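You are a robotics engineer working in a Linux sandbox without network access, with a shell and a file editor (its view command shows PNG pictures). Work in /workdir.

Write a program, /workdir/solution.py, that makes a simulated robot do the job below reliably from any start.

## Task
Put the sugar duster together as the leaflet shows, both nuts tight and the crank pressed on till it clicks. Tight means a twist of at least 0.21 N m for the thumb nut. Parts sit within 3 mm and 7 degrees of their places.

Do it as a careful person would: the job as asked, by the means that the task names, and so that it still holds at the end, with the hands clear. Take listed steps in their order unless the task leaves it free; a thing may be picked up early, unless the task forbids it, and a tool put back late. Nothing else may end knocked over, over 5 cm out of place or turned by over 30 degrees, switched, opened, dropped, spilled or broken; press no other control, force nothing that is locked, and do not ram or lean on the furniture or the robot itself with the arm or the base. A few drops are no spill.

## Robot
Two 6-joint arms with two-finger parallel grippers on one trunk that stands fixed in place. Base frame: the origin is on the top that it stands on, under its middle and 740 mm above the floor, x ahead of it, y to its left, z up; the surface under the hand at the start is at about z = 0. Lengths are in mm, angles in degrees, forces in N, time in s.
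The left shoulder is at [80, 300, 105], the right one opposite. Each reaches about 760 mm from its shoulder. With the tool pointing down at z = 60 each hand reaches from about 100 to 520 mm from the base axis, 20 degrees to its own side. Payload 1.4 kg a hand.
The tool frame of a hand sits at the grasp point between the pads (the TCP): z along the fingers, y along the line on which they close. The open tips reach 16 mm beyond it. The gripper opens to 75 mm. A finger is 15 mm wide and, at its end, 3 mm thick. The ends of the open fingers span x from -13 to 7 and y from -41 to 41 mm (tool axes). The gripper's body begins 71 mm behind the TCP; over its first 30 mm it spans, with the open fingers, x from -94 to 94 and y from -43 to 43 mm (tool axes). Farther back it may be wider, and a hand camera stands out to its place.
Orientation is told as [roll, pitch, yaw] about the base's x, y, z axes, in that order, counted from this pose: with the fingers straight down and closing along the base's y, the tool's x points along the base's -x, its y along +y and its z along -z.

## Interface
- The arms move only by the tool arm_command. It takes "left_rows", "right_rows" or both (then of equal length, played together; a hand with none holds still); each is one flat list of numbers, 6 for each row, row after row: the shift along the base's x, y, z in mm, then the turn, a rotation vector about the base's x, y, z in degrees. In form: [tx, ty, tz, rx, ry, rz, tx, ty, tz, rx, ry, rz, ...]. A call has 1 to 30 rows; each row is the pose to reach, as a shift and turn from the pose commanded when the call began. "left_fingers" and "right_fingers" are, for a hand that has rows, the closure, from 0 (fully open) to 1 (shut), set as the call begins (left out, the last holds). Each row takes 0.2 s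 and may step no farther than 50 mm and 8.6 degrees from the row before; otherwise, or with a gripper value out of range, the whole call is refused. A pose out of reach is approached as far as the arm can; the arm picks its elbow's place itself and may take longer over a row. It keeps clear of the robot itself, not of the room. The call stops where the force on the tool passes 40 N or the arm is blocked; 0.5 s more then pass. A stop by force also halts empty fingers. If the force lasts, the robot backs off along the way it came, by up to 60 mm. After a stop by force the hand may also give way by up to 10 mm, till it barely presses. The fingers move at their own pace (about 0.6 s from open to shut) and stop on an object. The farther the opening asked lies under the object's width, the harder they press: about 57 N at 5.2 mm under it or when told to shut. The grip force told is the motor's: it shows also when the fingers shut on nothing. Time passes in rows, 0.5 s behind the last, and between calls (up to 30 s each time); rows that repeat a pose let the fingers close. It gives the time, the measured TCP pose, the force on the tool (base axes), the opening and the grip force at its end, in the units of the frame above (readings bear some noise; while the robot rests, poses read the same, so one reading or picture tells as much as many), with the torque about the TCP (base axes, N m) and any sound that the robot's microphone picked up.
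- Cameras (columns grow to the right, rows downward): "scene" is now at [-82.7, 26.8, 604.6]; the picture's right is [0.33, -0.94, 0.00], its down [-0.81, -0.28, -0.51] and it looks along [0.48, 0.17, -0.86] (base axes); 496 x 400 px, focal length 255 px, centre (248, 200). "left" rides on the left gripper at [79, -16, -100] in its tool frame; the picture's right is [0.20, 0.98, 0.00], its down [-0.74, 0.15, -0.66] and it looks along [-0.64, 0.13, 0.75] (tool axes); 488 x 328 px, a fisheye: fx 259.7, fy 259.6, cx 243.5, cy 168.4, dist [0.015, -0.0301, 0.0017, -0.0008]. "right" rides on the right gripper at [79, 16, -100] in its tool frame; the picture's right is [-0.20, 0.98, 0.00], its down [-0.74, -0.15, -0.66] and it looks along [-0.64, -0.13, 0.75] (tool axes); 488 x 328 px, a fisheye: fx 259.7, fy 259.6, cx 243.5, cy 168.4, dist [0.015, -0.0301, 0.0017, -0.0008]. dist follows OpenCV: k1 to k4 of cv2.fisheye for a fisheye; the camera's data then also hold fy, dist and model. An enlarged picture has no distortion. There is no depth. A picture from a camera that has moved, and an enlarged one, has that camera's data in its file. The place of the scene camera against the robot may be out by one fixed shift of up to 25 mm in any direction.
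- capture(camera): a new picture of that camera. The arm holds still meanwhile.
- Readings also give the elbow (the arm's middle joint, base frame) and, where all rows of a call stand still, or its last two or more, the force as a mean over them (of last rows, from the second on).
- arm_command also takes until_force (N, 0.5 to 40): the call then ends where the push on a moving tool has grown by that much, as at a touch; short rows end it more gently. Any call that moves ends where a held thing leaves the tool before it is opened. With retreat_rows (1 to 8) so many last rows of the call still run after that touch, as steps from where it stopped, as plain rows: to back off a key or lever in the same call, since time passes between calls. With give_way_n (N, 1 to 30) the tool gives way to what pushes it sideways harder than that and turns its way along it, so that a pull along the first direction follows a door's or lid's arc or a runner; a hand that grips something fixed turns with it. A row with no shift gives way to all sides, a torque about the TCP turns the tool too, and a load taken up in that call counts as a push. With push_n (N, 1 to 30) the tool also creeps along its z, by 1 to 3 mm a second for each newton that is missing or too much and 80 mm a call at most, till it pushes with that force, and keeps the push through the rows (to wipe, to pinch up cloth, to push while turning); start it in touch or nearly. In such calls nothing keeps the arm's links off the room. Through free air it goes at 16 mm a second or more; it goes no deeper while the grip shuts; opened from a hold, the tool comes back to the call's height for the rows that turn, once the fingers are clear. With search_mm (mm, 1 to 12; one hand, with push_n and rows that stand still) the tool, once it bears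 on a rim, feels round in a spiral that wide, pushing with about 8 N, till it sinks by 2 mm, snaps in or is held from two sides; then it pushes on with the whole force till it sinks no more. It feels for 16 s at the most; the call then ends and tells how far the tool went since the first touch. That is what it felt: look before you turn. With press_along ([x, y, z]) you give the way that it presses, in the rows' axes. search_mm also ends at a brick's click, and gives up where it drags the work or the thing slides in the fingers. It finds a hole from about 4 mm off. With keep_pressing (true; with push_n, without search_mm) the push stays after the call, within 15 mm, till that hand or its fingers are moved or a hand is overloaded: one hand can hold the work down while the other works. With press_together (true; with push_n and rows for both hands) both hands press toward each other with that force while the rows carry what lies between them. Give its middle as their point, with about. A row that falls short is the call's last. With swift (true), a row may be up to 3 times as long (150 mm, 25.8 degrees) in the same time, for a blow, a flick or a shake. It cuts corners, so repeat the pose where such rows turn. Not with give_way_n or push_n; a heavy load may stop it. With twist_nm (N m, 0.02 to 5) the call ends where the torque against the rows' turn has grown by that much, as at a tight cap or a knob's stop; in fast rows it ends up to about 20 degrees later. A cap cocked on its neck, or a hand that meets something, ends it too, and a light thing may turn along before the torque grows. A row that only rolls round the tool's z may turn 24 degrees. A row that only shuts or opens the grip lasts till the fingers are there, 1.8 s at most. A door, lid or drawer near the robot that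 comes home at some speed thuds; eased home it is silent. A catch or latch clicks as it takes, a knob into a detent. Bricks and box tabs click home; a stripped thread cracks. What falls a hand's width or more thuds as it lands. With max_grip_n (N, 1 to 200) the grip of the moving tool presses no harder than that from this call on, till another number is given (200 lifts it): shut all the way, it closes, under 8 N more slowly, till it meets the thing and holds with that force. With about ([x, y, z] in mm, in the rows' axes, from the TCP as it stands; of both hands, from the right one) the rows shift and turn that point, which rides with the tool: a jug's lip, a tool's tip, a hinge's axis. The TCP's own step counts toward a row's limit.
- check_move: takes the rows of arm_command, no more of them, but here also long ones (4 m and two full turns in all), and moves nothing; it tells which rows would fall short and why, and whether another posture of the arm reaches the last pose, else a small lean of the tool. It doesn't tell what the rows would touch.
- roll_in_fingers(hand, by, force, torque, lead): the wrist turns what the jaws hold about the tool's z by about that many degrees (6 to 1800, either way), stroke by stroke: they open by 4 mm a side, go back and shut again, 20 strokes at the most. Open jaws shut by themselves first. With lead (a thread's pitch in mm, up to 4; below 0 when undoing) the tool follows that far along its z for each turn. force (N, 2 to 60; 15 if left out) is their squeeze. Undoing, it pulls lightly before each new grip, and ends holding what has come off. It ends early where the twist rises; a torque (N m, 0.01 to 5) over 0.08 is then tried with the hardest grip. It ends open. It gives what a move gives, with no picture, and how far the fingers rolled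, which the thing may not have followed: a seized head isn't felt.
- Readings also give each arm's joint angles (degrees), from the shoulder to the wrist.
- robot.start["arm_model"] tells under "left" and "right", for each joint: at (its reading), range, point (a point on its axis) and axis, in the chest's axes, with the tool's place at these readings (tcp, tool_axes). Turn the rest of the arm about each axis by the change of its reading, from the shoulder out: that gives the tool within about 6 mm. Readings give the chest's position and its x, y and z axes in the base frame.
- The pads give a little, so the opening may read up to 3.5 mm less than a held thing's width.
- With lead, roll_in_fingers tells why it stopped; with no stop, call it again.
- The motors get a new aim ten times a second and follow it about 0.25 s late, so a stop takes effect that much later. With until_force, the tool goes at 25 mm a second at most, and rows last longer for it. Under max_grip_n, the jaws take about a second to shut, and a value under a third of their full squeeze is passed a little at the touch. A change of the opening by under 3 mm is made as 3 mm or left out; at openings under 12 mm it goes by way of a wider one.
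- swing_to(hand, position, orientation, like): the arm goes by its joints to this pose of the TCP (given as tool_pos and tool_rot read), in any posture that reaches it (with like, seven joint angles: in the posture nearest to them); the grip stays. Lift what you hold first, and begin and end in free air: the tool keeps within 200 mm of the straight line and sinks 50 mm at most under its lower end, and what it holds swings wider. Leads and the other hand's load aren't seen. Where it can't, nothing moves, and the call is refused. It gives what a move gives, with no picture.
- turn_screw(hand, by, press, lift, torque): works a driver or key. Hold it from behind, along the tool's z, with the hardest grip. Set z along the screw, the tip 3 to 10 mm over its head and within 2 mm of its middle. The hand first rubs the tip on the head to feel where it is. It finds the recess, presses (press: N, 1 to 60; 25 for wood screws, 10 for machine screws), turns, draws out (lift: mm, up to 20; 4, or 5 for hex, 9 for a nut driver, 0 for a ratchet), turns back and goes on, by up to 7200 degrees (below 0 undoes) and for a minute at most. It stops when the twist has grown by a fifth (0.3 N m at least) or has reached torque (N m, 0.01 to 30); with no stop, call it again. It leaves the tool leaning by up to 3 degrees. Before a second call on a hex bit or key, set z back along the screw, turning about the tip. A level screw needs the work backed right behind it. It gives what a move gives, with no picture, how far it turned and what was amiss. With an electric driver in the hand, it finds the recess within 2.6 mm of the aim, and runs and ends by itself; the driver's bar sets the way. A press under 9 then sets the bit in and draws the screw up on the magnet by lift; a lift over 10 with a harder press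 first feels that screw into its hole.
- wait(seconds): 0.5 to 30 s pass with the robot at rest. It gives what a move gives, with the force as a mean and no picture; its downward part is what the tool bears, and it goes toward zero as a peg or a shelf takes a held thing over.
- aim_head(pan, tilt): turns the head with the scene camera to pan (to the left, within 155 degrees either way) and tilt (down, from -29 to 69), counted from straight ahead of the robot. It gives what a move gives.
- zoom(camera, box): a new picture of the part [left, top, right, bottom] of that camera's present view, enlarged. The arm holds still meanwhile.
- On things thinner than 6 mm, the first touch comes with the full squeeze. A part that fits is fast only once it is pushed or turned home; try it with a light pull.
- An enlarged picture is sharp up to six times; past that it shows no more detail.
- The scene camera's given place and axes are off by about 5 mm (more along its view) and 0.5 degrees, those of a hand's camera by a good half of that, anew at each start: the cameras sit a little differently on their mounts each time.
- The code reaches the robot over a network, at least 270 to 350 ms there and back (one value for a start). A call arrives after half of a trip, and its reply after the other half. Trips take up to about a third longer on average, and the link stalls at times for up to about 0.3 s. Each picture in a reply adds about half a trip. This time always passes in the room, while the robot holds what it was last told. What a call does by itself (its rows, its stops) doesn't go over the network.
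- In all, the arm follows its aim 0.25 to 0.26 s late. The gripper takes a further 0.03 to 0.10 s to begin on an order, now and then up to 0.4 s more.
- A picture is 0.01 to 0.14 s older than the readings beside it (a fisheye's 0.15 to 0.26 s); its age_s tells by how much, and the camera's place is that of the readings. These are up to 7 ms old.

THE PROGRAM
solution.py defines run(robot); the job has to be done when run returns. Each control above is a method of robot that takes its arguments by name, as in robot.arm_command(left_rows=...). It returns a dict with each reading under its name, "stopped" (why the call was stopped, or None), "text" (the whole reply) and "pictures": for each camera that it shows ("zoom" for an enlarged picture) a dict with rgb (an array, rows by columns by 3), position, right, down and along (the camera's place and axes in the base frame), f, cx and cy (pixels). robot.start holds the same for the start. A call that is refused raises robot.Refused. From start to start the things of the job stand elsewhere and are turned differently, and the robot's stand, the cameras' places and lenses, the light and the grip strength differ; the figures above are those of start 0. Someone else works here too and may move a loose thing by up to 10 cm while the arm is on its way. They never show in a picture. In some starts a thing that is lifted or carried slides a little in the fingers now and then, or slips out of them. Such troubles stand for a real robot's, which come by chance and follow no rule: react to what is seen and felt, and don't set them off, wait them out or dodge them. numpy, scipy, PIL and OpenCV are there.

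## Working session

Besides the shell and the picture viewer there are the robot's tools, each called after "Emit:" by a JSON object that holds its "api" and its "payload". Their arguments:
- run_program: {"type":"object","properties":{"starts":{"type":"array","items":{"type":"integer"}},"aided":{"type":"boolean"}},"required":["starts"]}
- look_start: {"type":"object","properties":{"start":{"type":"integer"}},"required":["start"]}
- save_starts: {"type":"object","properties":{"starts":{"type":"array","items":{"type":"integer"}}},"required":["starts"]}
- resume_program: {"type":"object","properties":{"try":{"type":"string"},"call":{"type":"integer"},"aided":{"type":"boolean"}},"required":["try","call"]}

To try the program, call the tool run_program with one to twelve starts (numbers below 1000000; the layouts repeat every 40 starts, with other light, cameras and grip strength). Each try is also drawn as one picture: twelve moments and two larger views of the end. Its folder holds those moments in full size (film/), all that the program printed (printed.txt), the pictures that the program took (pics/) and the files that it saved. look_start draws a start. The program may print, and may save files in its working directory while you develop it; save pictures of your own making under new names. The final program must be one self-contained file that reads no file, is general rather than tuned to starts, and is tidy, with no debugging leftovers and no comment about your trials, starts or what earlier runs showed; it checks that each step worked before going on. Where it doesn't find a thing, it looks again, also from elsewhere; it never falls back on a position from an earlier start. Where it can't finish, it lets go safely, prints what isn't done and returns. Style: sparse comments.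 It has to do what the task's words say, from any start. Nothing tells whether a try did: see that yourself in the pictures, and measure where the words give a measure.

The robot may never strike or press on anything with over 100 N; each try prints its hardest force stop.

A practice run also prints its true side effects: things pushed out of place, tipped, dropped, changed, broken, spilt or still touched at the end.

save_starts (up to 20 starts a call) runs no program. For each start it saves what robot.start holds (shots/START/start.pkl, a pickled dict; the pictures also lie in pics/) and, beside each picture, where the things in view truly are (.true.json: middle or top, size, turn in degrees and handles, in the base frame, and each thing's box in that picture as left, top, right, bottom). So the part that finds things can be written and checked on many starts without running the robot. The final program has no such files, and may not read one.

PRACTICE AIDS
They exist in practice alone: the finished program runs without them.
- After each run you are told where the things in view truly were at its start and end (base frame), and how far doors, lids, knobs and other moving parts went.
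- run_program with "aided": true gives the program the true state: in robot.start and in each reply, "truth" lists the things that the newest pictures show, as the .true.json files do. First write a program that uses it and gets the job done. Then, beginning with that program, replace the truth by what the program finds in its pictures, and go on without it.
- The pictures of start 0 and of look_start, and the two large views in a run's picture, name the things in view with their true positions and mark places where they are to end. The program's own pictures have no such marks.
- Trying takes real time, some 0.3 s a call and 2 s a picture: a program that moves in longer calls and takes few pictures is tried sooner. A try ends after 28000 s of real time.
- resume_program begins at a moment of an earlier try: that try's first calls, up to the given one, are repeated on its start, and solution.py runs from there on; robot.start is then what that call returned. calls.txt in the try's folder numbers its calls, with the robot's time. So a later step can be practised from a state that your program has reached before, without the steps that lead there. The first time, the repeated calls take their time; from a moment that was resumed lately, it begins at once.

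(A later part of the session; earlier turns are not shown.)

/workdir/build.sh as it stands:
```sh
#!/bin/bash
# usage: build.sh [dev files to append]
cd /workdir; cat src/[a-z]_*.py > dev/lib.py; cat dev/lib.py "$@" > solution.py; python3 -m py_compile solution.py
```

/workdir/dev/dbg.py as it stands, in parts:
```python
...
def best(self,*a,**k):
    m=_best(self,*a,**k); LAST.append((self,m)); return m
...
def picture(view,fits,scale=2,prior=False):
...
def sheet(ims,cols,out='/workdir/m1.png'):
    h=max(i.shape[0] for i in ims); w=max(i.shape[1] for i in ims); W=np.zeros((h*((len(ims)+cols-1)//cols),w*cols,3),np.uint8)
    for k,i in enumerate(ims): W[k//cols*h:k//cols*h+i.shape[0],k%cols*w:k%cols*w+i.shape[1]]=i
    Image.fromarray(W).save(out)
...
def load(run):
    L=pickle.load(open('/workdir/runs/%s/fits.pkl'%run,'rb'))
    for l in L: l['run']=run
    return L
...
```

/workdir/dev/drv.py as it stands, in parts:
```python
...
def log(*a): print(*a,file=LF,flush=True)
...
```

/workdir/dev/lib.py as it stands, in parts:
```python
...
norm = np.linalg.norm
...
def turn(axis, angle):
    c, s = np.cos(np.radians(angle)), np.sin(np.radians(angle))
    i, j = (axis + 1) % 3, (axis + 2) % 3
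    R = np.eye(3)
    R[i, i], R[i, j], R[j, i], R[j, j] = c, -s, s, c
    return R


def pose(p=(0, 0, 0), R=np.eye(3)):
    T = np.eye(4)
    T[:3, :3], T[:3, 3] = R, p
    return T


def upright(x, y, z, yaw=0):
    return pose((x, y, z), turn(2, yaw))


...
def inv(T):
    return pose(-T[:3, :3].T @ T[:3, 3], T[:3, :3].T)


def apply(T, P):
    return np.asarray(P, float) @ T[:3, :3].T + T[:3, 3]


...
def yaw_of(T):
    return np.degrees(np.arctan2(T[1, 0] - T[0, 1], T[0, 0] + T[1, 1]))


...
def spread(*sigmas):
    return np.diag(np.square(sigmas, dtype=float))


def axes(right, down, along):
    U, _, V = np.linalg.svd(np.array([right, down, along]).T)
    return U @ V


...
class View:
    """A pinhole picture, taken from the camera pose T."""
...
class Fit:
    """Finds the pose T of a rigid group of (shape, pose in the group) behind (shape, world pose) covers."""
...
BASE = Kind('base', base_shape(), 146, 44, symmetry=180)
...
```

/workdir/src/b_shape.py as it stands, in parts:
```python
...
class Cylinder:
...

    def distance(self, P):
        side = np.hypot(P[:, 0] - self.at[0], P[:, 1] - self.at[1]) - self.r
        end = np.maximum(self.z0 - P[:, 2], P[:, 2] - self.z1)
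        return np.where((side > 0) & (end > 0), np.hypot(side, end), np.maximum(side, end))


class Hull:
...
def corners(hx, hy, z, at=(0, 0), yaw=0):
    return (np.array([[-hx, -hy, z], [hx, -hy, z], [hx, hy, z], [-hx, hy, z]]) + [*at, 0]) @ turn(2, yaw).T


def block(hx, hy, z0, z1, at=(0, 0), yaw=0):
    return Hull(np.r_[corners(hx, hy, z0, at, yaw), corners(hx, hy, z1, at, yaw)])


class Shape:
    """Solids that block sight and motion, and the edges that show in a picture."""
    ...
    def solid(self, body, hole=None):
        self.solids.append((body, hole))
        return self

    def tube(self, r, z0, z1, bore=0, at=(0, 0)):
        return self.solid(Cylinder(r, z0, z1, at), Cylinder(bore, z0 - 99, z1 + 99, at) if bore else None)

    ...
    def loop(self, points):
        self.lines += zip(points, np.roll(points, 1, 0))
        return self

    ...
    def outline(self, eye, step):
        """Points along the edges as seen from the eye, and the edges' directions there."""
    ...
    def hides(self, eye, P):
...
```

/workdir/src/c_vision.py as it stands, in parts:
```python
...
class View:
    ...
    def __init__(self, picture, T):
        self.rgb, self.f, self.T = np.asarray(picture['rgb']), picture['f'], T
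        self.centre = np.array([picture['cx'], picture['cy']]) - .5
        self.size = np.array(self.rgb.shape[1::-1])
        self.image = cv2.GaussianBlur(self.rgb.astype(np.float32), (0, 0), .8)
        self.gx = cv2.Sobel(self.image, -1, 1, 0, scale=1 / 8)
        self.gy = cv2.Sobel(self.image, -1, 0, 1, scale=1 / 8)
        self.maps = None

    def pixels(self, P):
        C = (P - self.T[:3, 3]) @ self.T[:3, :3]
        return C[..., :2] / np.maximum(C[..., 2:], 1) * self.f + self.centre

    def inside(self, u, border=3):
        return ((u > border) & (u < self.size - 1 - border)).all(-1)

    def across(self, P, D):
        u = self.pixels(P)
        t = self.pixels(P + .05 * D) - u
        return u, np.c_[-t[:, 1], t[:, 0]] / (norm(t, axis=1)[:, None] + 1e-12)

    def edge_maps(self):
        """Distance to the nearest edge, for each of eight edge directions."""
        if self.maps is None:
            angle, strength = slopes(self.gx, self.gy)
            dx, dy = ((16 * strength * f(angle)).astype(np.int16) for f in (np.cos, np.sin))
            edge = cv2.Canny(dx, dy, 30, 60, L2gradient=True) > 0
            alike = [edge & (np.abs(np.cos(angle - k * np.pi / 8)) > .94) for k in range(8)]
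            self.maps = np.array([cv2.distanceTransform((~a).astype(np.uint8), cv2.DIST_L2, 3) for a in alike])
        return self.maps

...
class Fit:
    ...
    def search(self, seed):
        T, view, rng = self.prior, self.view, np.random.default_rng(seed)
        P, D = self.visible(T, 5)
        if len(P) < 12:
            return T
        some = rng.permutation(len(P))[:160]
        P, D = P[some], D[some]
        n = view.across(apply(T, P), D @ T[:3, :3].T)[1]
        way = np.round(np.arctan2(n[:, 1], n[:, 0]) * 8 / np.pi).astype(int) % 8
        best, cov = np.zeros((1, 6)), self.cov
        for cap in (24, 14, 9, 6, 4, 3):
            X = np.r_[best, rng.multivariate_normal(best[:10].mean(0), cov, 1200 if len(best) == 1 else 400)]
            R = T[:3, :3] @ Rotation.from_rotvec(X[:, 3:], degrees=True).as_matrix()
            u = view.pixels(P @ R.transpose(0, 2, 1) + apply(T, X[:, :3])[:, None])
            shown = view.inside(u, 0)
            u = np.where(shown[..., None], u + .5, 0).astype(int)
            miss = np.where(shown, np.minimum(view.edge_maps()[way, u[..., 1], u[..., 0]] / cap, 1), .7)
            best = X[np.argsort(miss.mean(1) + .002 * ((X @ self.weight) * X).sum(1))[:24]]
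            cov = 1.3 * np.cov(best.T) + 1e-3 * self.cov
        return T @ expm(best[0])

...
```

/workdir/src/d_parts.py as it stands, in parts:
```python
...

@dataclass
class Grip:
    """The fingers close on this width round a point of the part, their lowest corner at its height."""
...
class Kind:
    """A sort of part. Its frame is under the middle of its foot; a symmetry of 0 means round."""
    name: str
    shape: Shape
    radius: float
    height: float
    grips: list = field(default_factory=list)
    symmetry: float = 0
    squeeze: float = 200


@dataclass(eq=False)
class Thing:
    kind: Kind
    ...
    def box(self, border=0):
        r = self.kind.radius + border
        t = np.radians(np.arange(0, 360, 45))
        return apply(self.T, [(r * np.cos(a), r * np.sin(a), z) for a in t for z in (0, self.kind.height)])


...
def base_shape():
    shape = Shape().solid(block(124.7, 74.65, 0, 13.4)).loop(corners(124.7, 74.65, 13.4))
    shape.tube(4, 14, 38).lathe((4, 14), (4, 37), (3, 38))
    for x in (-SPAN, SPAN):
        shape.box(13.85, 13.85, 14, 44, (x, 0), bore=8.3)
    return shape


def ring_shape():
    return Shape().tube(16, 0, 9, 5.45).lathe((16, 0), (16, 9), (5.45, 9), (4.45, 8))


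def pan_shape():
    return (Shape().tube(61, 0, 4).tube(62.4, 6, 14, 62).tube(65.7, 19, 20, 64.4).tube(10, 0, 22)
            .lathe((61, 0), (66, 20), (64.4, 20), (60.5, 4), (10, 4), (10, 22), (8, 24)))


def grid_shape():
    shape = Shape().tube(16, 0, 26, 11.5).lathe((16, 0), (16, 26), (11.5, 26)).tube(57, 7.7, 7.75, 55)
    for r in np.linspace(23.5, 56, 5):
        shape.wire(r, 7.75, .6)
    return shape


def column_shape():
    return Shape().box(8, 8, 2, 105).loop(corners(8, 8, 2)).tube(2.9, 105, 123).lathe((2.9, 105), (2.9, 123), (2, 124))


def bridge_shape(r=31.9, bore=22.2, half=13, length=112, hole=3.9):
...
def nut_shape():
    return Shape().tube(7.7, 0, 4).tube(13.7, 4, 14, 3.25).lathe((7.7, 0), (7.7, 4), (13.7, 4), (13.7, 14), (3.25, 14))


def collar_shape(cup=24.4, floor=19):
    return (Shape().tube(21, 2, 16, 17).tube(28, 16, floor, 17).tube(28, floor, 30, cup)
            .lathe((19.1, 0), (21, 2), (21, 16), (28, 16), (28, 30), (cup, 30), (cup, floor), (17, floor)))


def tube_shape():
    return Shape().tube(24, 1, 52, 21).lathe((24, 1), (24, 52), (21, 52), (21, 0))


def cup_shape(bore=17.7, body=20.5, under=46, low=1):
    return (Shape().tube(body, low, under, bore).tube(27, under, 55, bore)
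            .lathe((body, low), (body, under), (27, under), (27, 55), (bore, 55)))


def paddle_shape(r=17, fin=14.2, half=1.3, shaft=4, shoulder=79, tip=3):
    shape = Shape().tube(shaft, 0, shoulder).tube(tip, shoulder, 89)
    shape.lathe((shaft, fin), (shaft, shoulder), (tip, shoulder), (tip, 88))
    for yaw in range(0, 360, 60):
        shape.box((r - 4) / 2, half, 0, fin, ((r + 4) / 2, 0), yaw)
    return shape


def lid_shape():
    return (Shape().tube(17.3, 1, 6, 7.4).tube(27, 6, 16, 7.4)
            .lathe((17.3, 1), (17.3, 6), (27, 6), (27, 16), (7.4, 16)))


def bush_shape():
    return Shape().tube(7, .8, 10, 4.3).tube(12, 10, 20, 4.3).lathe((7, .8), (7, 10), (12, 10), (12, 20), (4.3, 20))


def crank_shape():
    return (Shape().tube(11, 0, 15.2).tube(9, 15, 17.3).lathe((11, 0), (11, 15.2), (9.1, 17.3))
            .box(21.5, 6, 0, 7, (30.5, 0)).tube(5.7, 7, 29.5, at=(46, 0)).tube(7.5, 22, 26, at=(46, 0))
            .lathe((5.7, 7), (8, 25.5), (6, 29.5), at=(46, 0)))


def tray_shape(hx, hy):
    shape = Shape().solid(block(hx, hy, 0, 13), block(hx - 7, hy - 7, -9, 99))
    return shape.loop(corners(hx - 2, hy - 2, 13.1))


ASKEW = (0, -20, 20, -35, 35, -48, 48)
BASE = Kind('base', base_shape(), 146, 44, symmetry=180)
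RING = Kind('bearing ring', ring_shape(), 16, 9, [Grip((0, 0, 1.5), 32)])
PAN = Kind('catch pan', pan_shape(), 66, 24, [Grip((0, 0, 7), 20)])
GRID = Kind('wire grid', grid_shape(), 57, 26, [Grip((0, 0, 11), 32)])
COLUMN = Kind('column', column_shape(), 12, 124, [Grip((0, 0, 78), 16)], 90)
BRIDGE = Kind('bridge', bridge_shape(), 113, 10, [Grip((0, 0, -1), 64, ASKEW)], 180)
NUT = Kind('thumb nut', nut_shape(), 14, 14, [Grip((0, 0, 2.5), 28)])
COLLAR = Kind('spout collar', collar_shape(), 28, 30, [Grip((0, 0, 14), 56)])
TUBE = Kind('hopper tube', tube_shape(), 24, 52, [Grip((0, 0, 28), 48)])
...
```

View /workdir/m1.png

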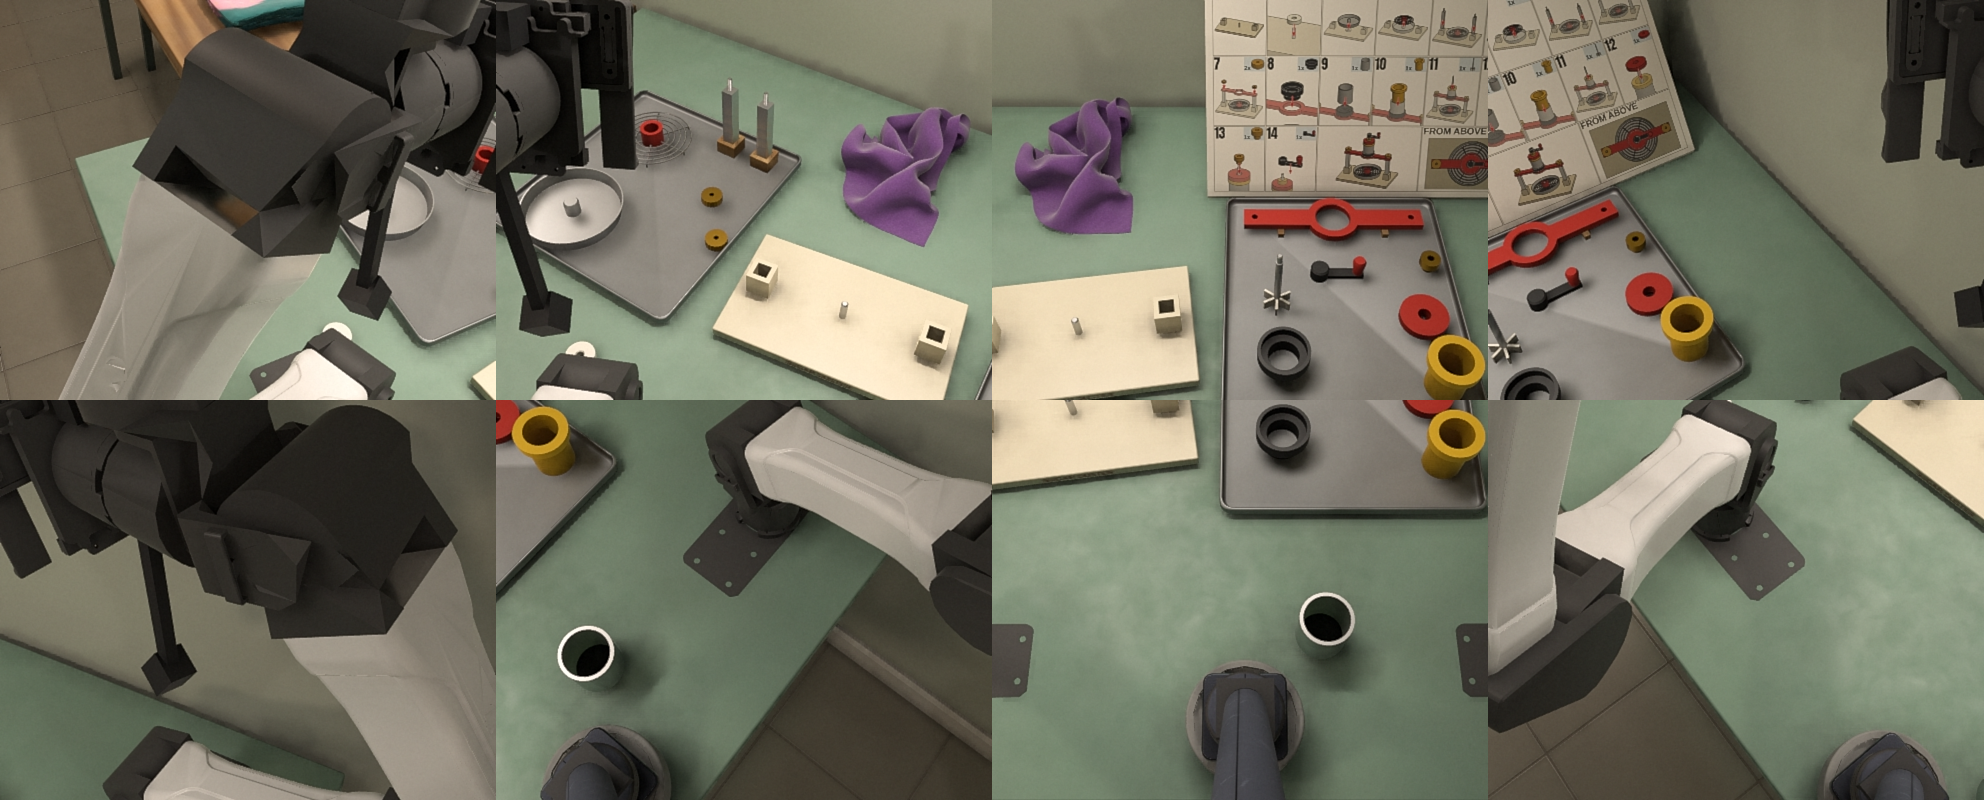

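```bash
cd /workdir/dev && cat > t24.py <<'EOF'
from geo2 import *
d=pickle.load(open('/workdir/runs/015_start0/tiles.pkl','rb'))
V=[View(p,pose(p['position'],axes(p['right'],p['down'],p['along']))) for p in d['pics']]
m=Fit(V[1],[(BASE.shape,pose())],upright(325,182,0,-82),spread(15,15,15,.4,.4,1)).best(.9,5); print(m.share,m.T[:3,3],yaw_of(m.T))
sh=np.array([325,182,0])-m.T[:3,3]
for v in V: v.T=pose(sh)@v.T
def ground(v,u,z=0):
    r=v.T[:3,:3]@np.r_[(np.array(u)-v.centre)/v.f,1]; return v.T[:3,3]+r*(z-v.T[2,3])/r[2]
for k,u in ((3,(205,95)),(3,(480,360)),(2,(20,106)),(2,(200,105)),(1,(150,10)),(2,(216,194)),(2,(490,196)),(3,(205,149)),(0,(77,158)),(5,(380,160)),(5,(195,395))): print(k,u,ground(V[k],u)-[370,-110,0])
EOF
python3 t24.py; python3 - <<'EOF'
import sys; sys.path.insert(0,'/workdir/dev')
from dbg import *
L=load('012_start3')+load('012_start4')+load('011_start1')+load('011_start3')
ims=[cv2.resize((255*(l['pic']['rgb']/255.)**.7).astype(np.uint8),None,fx=1,fy=1) for l in L if l['group'][0][0] in('RING','BRIDGE','COLLAR')][:8]
sheet(ims,4)
EOF
```

```text
0.92 [311.09 174.48   2.56] -81.9225070451292
3 (205, 95) [ 280.16 -321.15    0.  ]
3 (480, 360) [-281.76 -335.1     0.  ]
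2 (20, 106) [362.28 471.2    0.  ]
2 (200, 105) [365.24 192.75   0.  ]
1 (150, 10) [359.89 900.02   0.  ]
2 (216, 194) [174.85 161.18   0.  ]
2 (490, 196) [ 171.8  -206.76    0.  ]
3 (205, 149) [ 171.5  -257.22    0.  ]
0 (77, 158) [-427.2  911.8    0. ]
5 (380, 160) [-433.5  -203.32    0.  ]
5 (195, 395) [-428.97   80.22    0.  ]
```

View /workdir/m1.png

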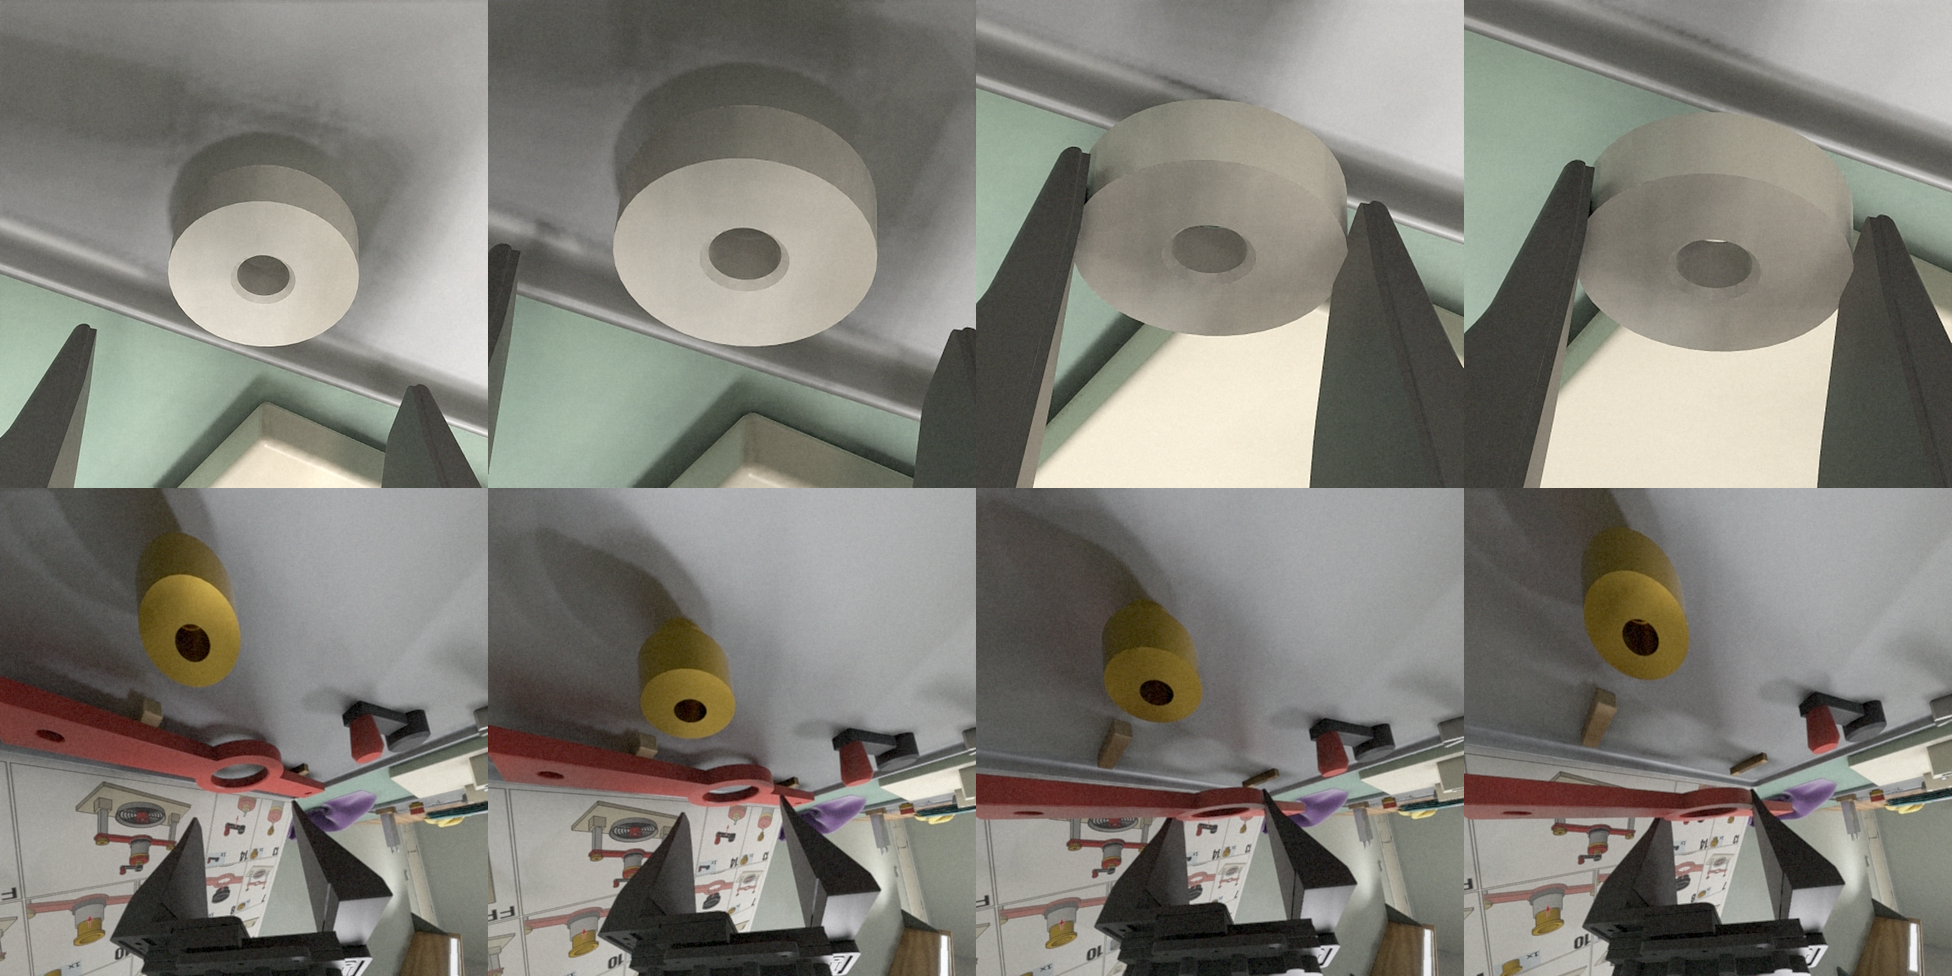

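```bash
cd /workdir && python3 - <<'EOF'
import re
p='src/b_shape.py'; s=open(p).read()
s=s.replace('''    def distance(self, P):
        return np.min([''','''    def seen(self, eye, step):
        P, D = self.outline(eye, step)
        shown = ~self.hides(eye, P)
        return P[shown], D[shown]

    def distance(self, P):
        return np.min([''')
open(p,'w').write(s)

p='src/c_vision.py'; s=open(p).read()
s=s.replace('''    def inside(self, u, border=3):''','''    def ground(self, u, z):
        rays = np.c_[(u - self.centre) / self.f, np.ones(len(u))] @ self.T[:3, :3].T
        return self.T[:3, 3] + rays * (z - self.T[2, 3]) / np.minimum(rays[:, 2:], -1e-6)

    def inside(self, u, border=3):''')
s=s.replace('''    def edge_maps(self):''','''    def lookup(self, table, u, outside, *layer):
        shown = self.inside(u, 0)
        u = np.where(shown[..., None], u + .5, 0).astype(int)
        return np.where(shown, table[(*layer, u[..., 1], u[..., 0])], outside)

    def directions(self, P, D):
        n = self.across(P, D)[1]
        return np.round(np.arctan2(n[:, 1], n[:, 0]) * 8 / np.pi).astype(int) % 8

    def painted(self, colour):
        r, g, b = np.log(self.image + 8).transpose(2, 0, 1)
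        red, yellow = (r - g > .5) & (b - g < .3), (b - g < -.42) & (r - g <= .5) & (r - g > -.1)
        plain, light = ~red & ~yellow & (r - g > -.17) & (b - g < .3), g - np.median(g)
        return {'red': red, 'yellow': yellow, 'plain': plain, 'dark': plain & (light < -.2), 'pale': plain & (light > 0)}[colour]

    def edge_maps(self):''')
s=s.replace('''        n = view.across(apply(T, P), D @ T[:3, :3].T)[1]
        way = np.round(np.arctan2(n[:, 1], n[:, 0]) * 8 / np.pi).astype(int) % 8
''','''        way = view.directions(apply(T, P), D @ T[:3, :3].T)
''')
s=s.replace('''            shown = view.inside(u, 0)
            u = np.where(shown[..., None], u + .5, 0).astype(int)
            miss = np.where(shown, np.minimum(view.edge_maps()[way, u[..., 1], u[..., 0]] / cap, 1), .7)
''','''            miss = np.minimum(view.lookup(view.edge_maps(), u, .7 * cap, way) / cap, 1)
''')
open(p,'w').write(s)

p='src/d_parts.py'; s=open(p).read()
s=s.replace('''    height: float
    grips''','''    height: float
    paint: list
    grips''')
s=s.replace('''def tray_shape(hx, hy):
    shape = Shape().solid(block(hx, hy, 0, 13), block(hx - 7, hy - 7, -9, 99))
    return shape.loop(corners(hx - 2, hy - 2, 13.1))
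''','''def tray_shape(hx, hy):
    return Shape().solid(block(hx, hy, 0, 12), block(hx - 7, hy - 7, -9, 99)).loop(corners(hx, hy, 12.1))


def room_shape():
    """The leaflet and the walls, as they stand behind and beside the hopper tray."""
    leaflet = Hull([(x, y, z) for y in (-262, 166) for x, z in ((168, 0), (215, 300), (360, 0), (360, 300))])
    return Shape().solid(leaflet).solid(block(200, 1500, 0, 900, (555, 0))).solid(block(1500, 200, 0, 900, (0, -525)))


def dabs(colour, r, z, at=(0, 0)):
    t = np.radians(np.arange(20, 360, 45))
    return [(colour, np.c_[at[0] + r * np.cos(t), at[1] + r * np.sin(t), z + 0 * t])]
''')
i=s.index("BASE = Kind(")
s=s[:i]+'''BASE = Kind('base', base_shape(), 146, 44, [('pale', corners(110, 60, 14)), ('pale', corners(50, 45, 14))], symmetry=180)
RING = Kind('bearing ring', ring_shape(), 16, 9, dabs('pale', 11, 9), [Grip((0, 0, 1.5), 32)])
PAN = Kind('catch pan', pan_shape(), 66, 24, dabs('plain', 35, 4), [Grip((0, 0, 7), 20)])
GRID = Kind('wire grid', grid_shape(), 57, 26, dabs('red', 13.5, 26), [Grip((0, 0, 11), 32)])
COLUMN = Kind('column', column_shape(), 12, 124, dabs('plain', 4, 70), [Grip((0, 0, 78), 16)], 90)
BRIDGE = Kind('bridge', bridge_shape(), 113, 10, dabs('red', 27, 10) + [('red', corners(80, 7, 10))],
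              [Grip((0, 0, -1), 64, ASKEW)], 180)
NUT = Kind('thumb nut', nut_shape(), 14, 14, dabs('yellow', 9, 14), [Grip((0, 0, 2.5), 28)])
COLLAR = Kind('spout collar', collar_shape(), 28, 30, dabs('dark', 25, 28), [Grip((0, 0, 15), 56)])
TUBE = Kind('hopper tube', tube_shape(), 24, 52, dabs('plain', 22.5, 52), [Grip((0, 0, 28), 48)])
CUP = Kind('sieve cup', cup_shape(), 27, 55, dabs('yellow', 22, 55), [Grip((0, 0, 45), 54)], squeeze=20)
PADDLE = Kind('paddle', paddle_shape(), 17, 89, dabs('plain', 2, 40), [Grip((0, 0, 60), 8, (0, -15, 15, 30))], 60)
LID = Kind('lid', lid_shape(), 27, 16, dabs('red', 18, 16), [Grip((0, 0, 7.5), 54)])
BUSH = Kind('bush', bush_shape(), 12, 20, dabs('yellow', 8.5, 20), [Grip((0, 0, 11.5), 24)])
CRANK = Kind('crank', crank_shape(), 53, 30, dabs('dark', 6, 17) + dabs('red', 3, 24, (46, 0)),
             [Grip((0, 0, 3), 22, ASKEW + tuple(a + 180 for a in ASKEW))], 360)

HOLDER = Kind('holder', Shape().box(14.5, 14.5, 0, 20, bore=9).loop(corners(14.5, 14.5, 0)), 21, 20, [], symmetry=90)
HOPPER_TRAY = Kind('hopper tray', tray_shape(160, 135), 210, 13, [], symmetry=180)
PAN_TRAY = Kind('pan tray', tray_shape(160, 145), 216, 13, [], symmetry=180)
ROOM = Kind('room', room_shape(), 2000, 900, [])
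POST = Kind('post', Shape().tube(50, 0, 700), 50, 700, [])
SHOULDER = Kind('shoulder', Shape().tube(52, 0, 150).solid(block(38, 102, 0, 21)), 110, 150, [])


'''
open(p,'w').write(s)
EOF
cat > src/e_find.py <<'EOF'
# ---------------------------------------------------------------- finding parts

@dataclass(eq=False)
class Find:
    thing: Thing
    view: View
    share: float
    count: int


def paint_share(view, kind, R, places):
    shares = [view.lookup(view.painted(colour), view.pixels(P @ R.T + places[:, None]), False).mean(1)
              for colour, P in kind.paint]
    return np.min(shares, axis=0)


def likely_places(view, kind, z, count):
    """Upright poses at which the part's edges and colours agree best with the picture."""
    step = 5 if kind.radius > 60 else 2.5
    yaws = np.arange(0, kind.symmetry, min(20, 700 / kind.radius)) if kind.symmetry else [0]
    u = np.mgrid[0:view.size[0]:step, 0:view.size[1]:step].reshape(2, -1).T
    places = view.ground(u, z + kind.height / 2) - [0, 0, kind.height / 2]
    cells = (u * 3 // view.size) @ [1, 3]
    near = (norm(places[:, :2], axis=1) < 950) & (places[:, 0] > -80)
    closeness = np.maximum(1 - view.edge_maps() / (1.6 * step), 0)
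    closeness -= np.array([cv2.blur(layer, (41, 41)) for layer in closeness])
    rated = []
    for yaw in yaws:
        R, chosen = turn(2, yaw), np.flatnonzero(near)
        chosen = chosen[paint_share(view, kind, R, places[chosen]) > .55]
        for cell in np.unique(cells[chosen]):
            here = places[chosen[cells[chosen] == cell]]
            T = pose(here.mean(0), R)
            P, D = kind.shape.seen(apply(inv(T), view.T[:3, 3]), 3)
            some = np.linspace(0, len(P) - 1, 56).astype(int)
            P, D = P[some] @ R.T, D[some] @ R.T
            score = view.lookup(closeness, view.pixels(P + here[:, None]), 0, view.directions(P + T[:3, 3], D)).mean(1)
            rated += [(score[i], upright(*here[i], yaw)) for i in np.argsort(-score)[:60] if score[i] > .2]
    best = []
    for _, T in sorted(rated, key=lambda entry: -entry[0]):
        if len(best) < count and all(norm((T - other)[:2, 3]) > 16 for other in best):
            best.append(T)
    return best


def find(view, kind, covers=(), heights=.5):
    """The parts of this kind that stand upright in the view."""
    finds, z = [], {BASE: 0, BRIDGE: 12, COLUMN: 4}.get(kind, 2.5)
    group = [(kind.shape, pose())] + [(HOLDER.shape, pose())] * (kind is COLUMN)
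    for T in likely_places(view, kind, z, 5 if kind in (NUT, COLUMN) else 3):
        doubt = 2 + kind.radius / 20
        cov = spread(doubt, doubt, heights, .15, .15, min(12, 450 / kind.radius) if kind.symmetry else .01)
        match = Fit(view, group, T, cov, covers).best(.8, 2)
        if match.share > .45 and paint_share(view, kind, match.T[:3, :3], match.T[None, :3, 3])[0] > .55:
            finds.append(Find(Thing(kind, match.T), view, match.share, match.count))
    return finds


EOF
sed -i 's/^@dataclass\nclass Kind/@dataclass(eq=False)\nclass Kind/' src/d_parts.py; python3 - <<'EOF'
p='/workdir/src/d_parts.py'; s=open(p).read(); s=s.replace("@dataclass\nclass Kind","@dataclass(eq=False)\nclass Kind"); open(p,'w').write(s)
p='/workdir/src/c_vision.py'; s=open(p).read()
s=s.replace('''        self.maps = None

''','''        self.maps, self.colours = None, None

''').replace('''        r, g, b = np.log(self.image + 8).transpose(2, 0, 1)
        red, yellow = (r - g > .5) & (b - g < .3), (b - g < -.42) & (r - g <= .5) & (r - g > -.1)
        plain, light = ~red & ~yellow & (r - g > -.17) & (b - g < .3), g - np.median(g)
        return {'red': red, 'yellow': yellow, 'plain': plain, 'dark': plain & (light < -.2), 'pale': plain & (light > 0)}[colour]
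''','''        if self.colours is None:
            r, g, b = np.log(self.image + 8).transpose(2, 0, 1)
            red, yellow = (r - g > .5) & (b - g < .3), (b - g < -.42) & (r - g <= .5) & (r - g > -.1)
            plain, light = ~red & ~yellow & (r - g > -.17) & (b - g < .3), g - np.median(g)
            self.colours = dict(red=red, yellow=yellow, plain=plain, dark=plain & (light < -.2), pale=plain & (light > 0))
        return self.colours[colour]
''')
open(p,'w').write(s)
EOF
./build.sh; cd dev; cat > t25.py <<'EOF'
from dbg import *
import time
d=pickle.load(open('/workdir/runs/015_start0/tiles.pkl','rb'))
V=[View(p,pose(p['position'],axes(p['right'],p['down'],p['along']))) for p in d['pics']]
for v in V: v.T=pose((13.9,7.5,-2.5))@v.T
KINDS=[BASE,RING,PAN,GRID,COLUMN,BRIDGE,NUT,COLLAR,TUBE,CUP,PADDLE,LID,BUSH,CRANK]
for i,v in enumerate(V):
    t=time.time(); out=[]
    for k in KINDS:
        for f in find(v,k): out.append('%s %s %.2f/%d'%(k.name,f.thing.T[:2,3].round(),f.share,f.count))
    print(i,'%.1fs'%(time.time()-t),'; '.join(out))
EOF
python3 t25.py
```

```text
0 4.2s column [203. 449.] 0.47/134
1 5.7s base [325. 182.] 0.92/275; base [325. 182.] 0.92/275; bearing ring [367.  86.] 0.49/51; catch pan [282. 548.] 0.66/262; catch pan [282. 548.] 0.71/263; column [494. 444.] 0.74/115; column [495. 390.] 0.80/118; thumb nut [398. 410.] 0.94/36; thumb nut [340. 364.] 0.92/37; lid [449. 548.] 0.52/54; bush [391. 407.] 0.47/36; bush [335. 360.] 0.49/37
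2 5.8s column [835.  57.] 0.46/89; bridge [ 485. -108.] 0.88/213; thumb nut [ 423. -221.] 0.53/36; spout collar [291. -38.] 0.89/140; spout collar [291. -38.] 0.90/140; hopper tube [281. -37.] 0.49/109; sieve cup [ 267. -204.] 0.96/91; paddle [369. -34.] 0.72/118; lid [ 344. -197.] 0.92/65; bush [ 420. -218.] 0.78/37; bush [ 751. -236.] 0.47/32; crank [408. -86.] 0.77/87
3 5.5s spout collar [291. -35.] 0.96/68; sieve cup [ 267. -201.] 0.92/101; paddle [369. -31.] 0.74/74; lid [ 344. -193.] 0.88/64; bush [ 419. -214.] 0.84/37; crank [409. -83.] 0.70/87
4 4.3s 
5 4.3s hopper tube [ 81. -64.] 0.88/130; sieve cup [ 268. -200.] 0.92/107; paddle [ 17. -23.] 0.46/136
6 5.4s column [-6. 18.] 0.47/175; spout collar [292. -38.] 0.95/147; hopper tube [ 81. -69.] 0.88/131; sieve cup [ 268. -206.] 0.96/104
7 4.3s 
```

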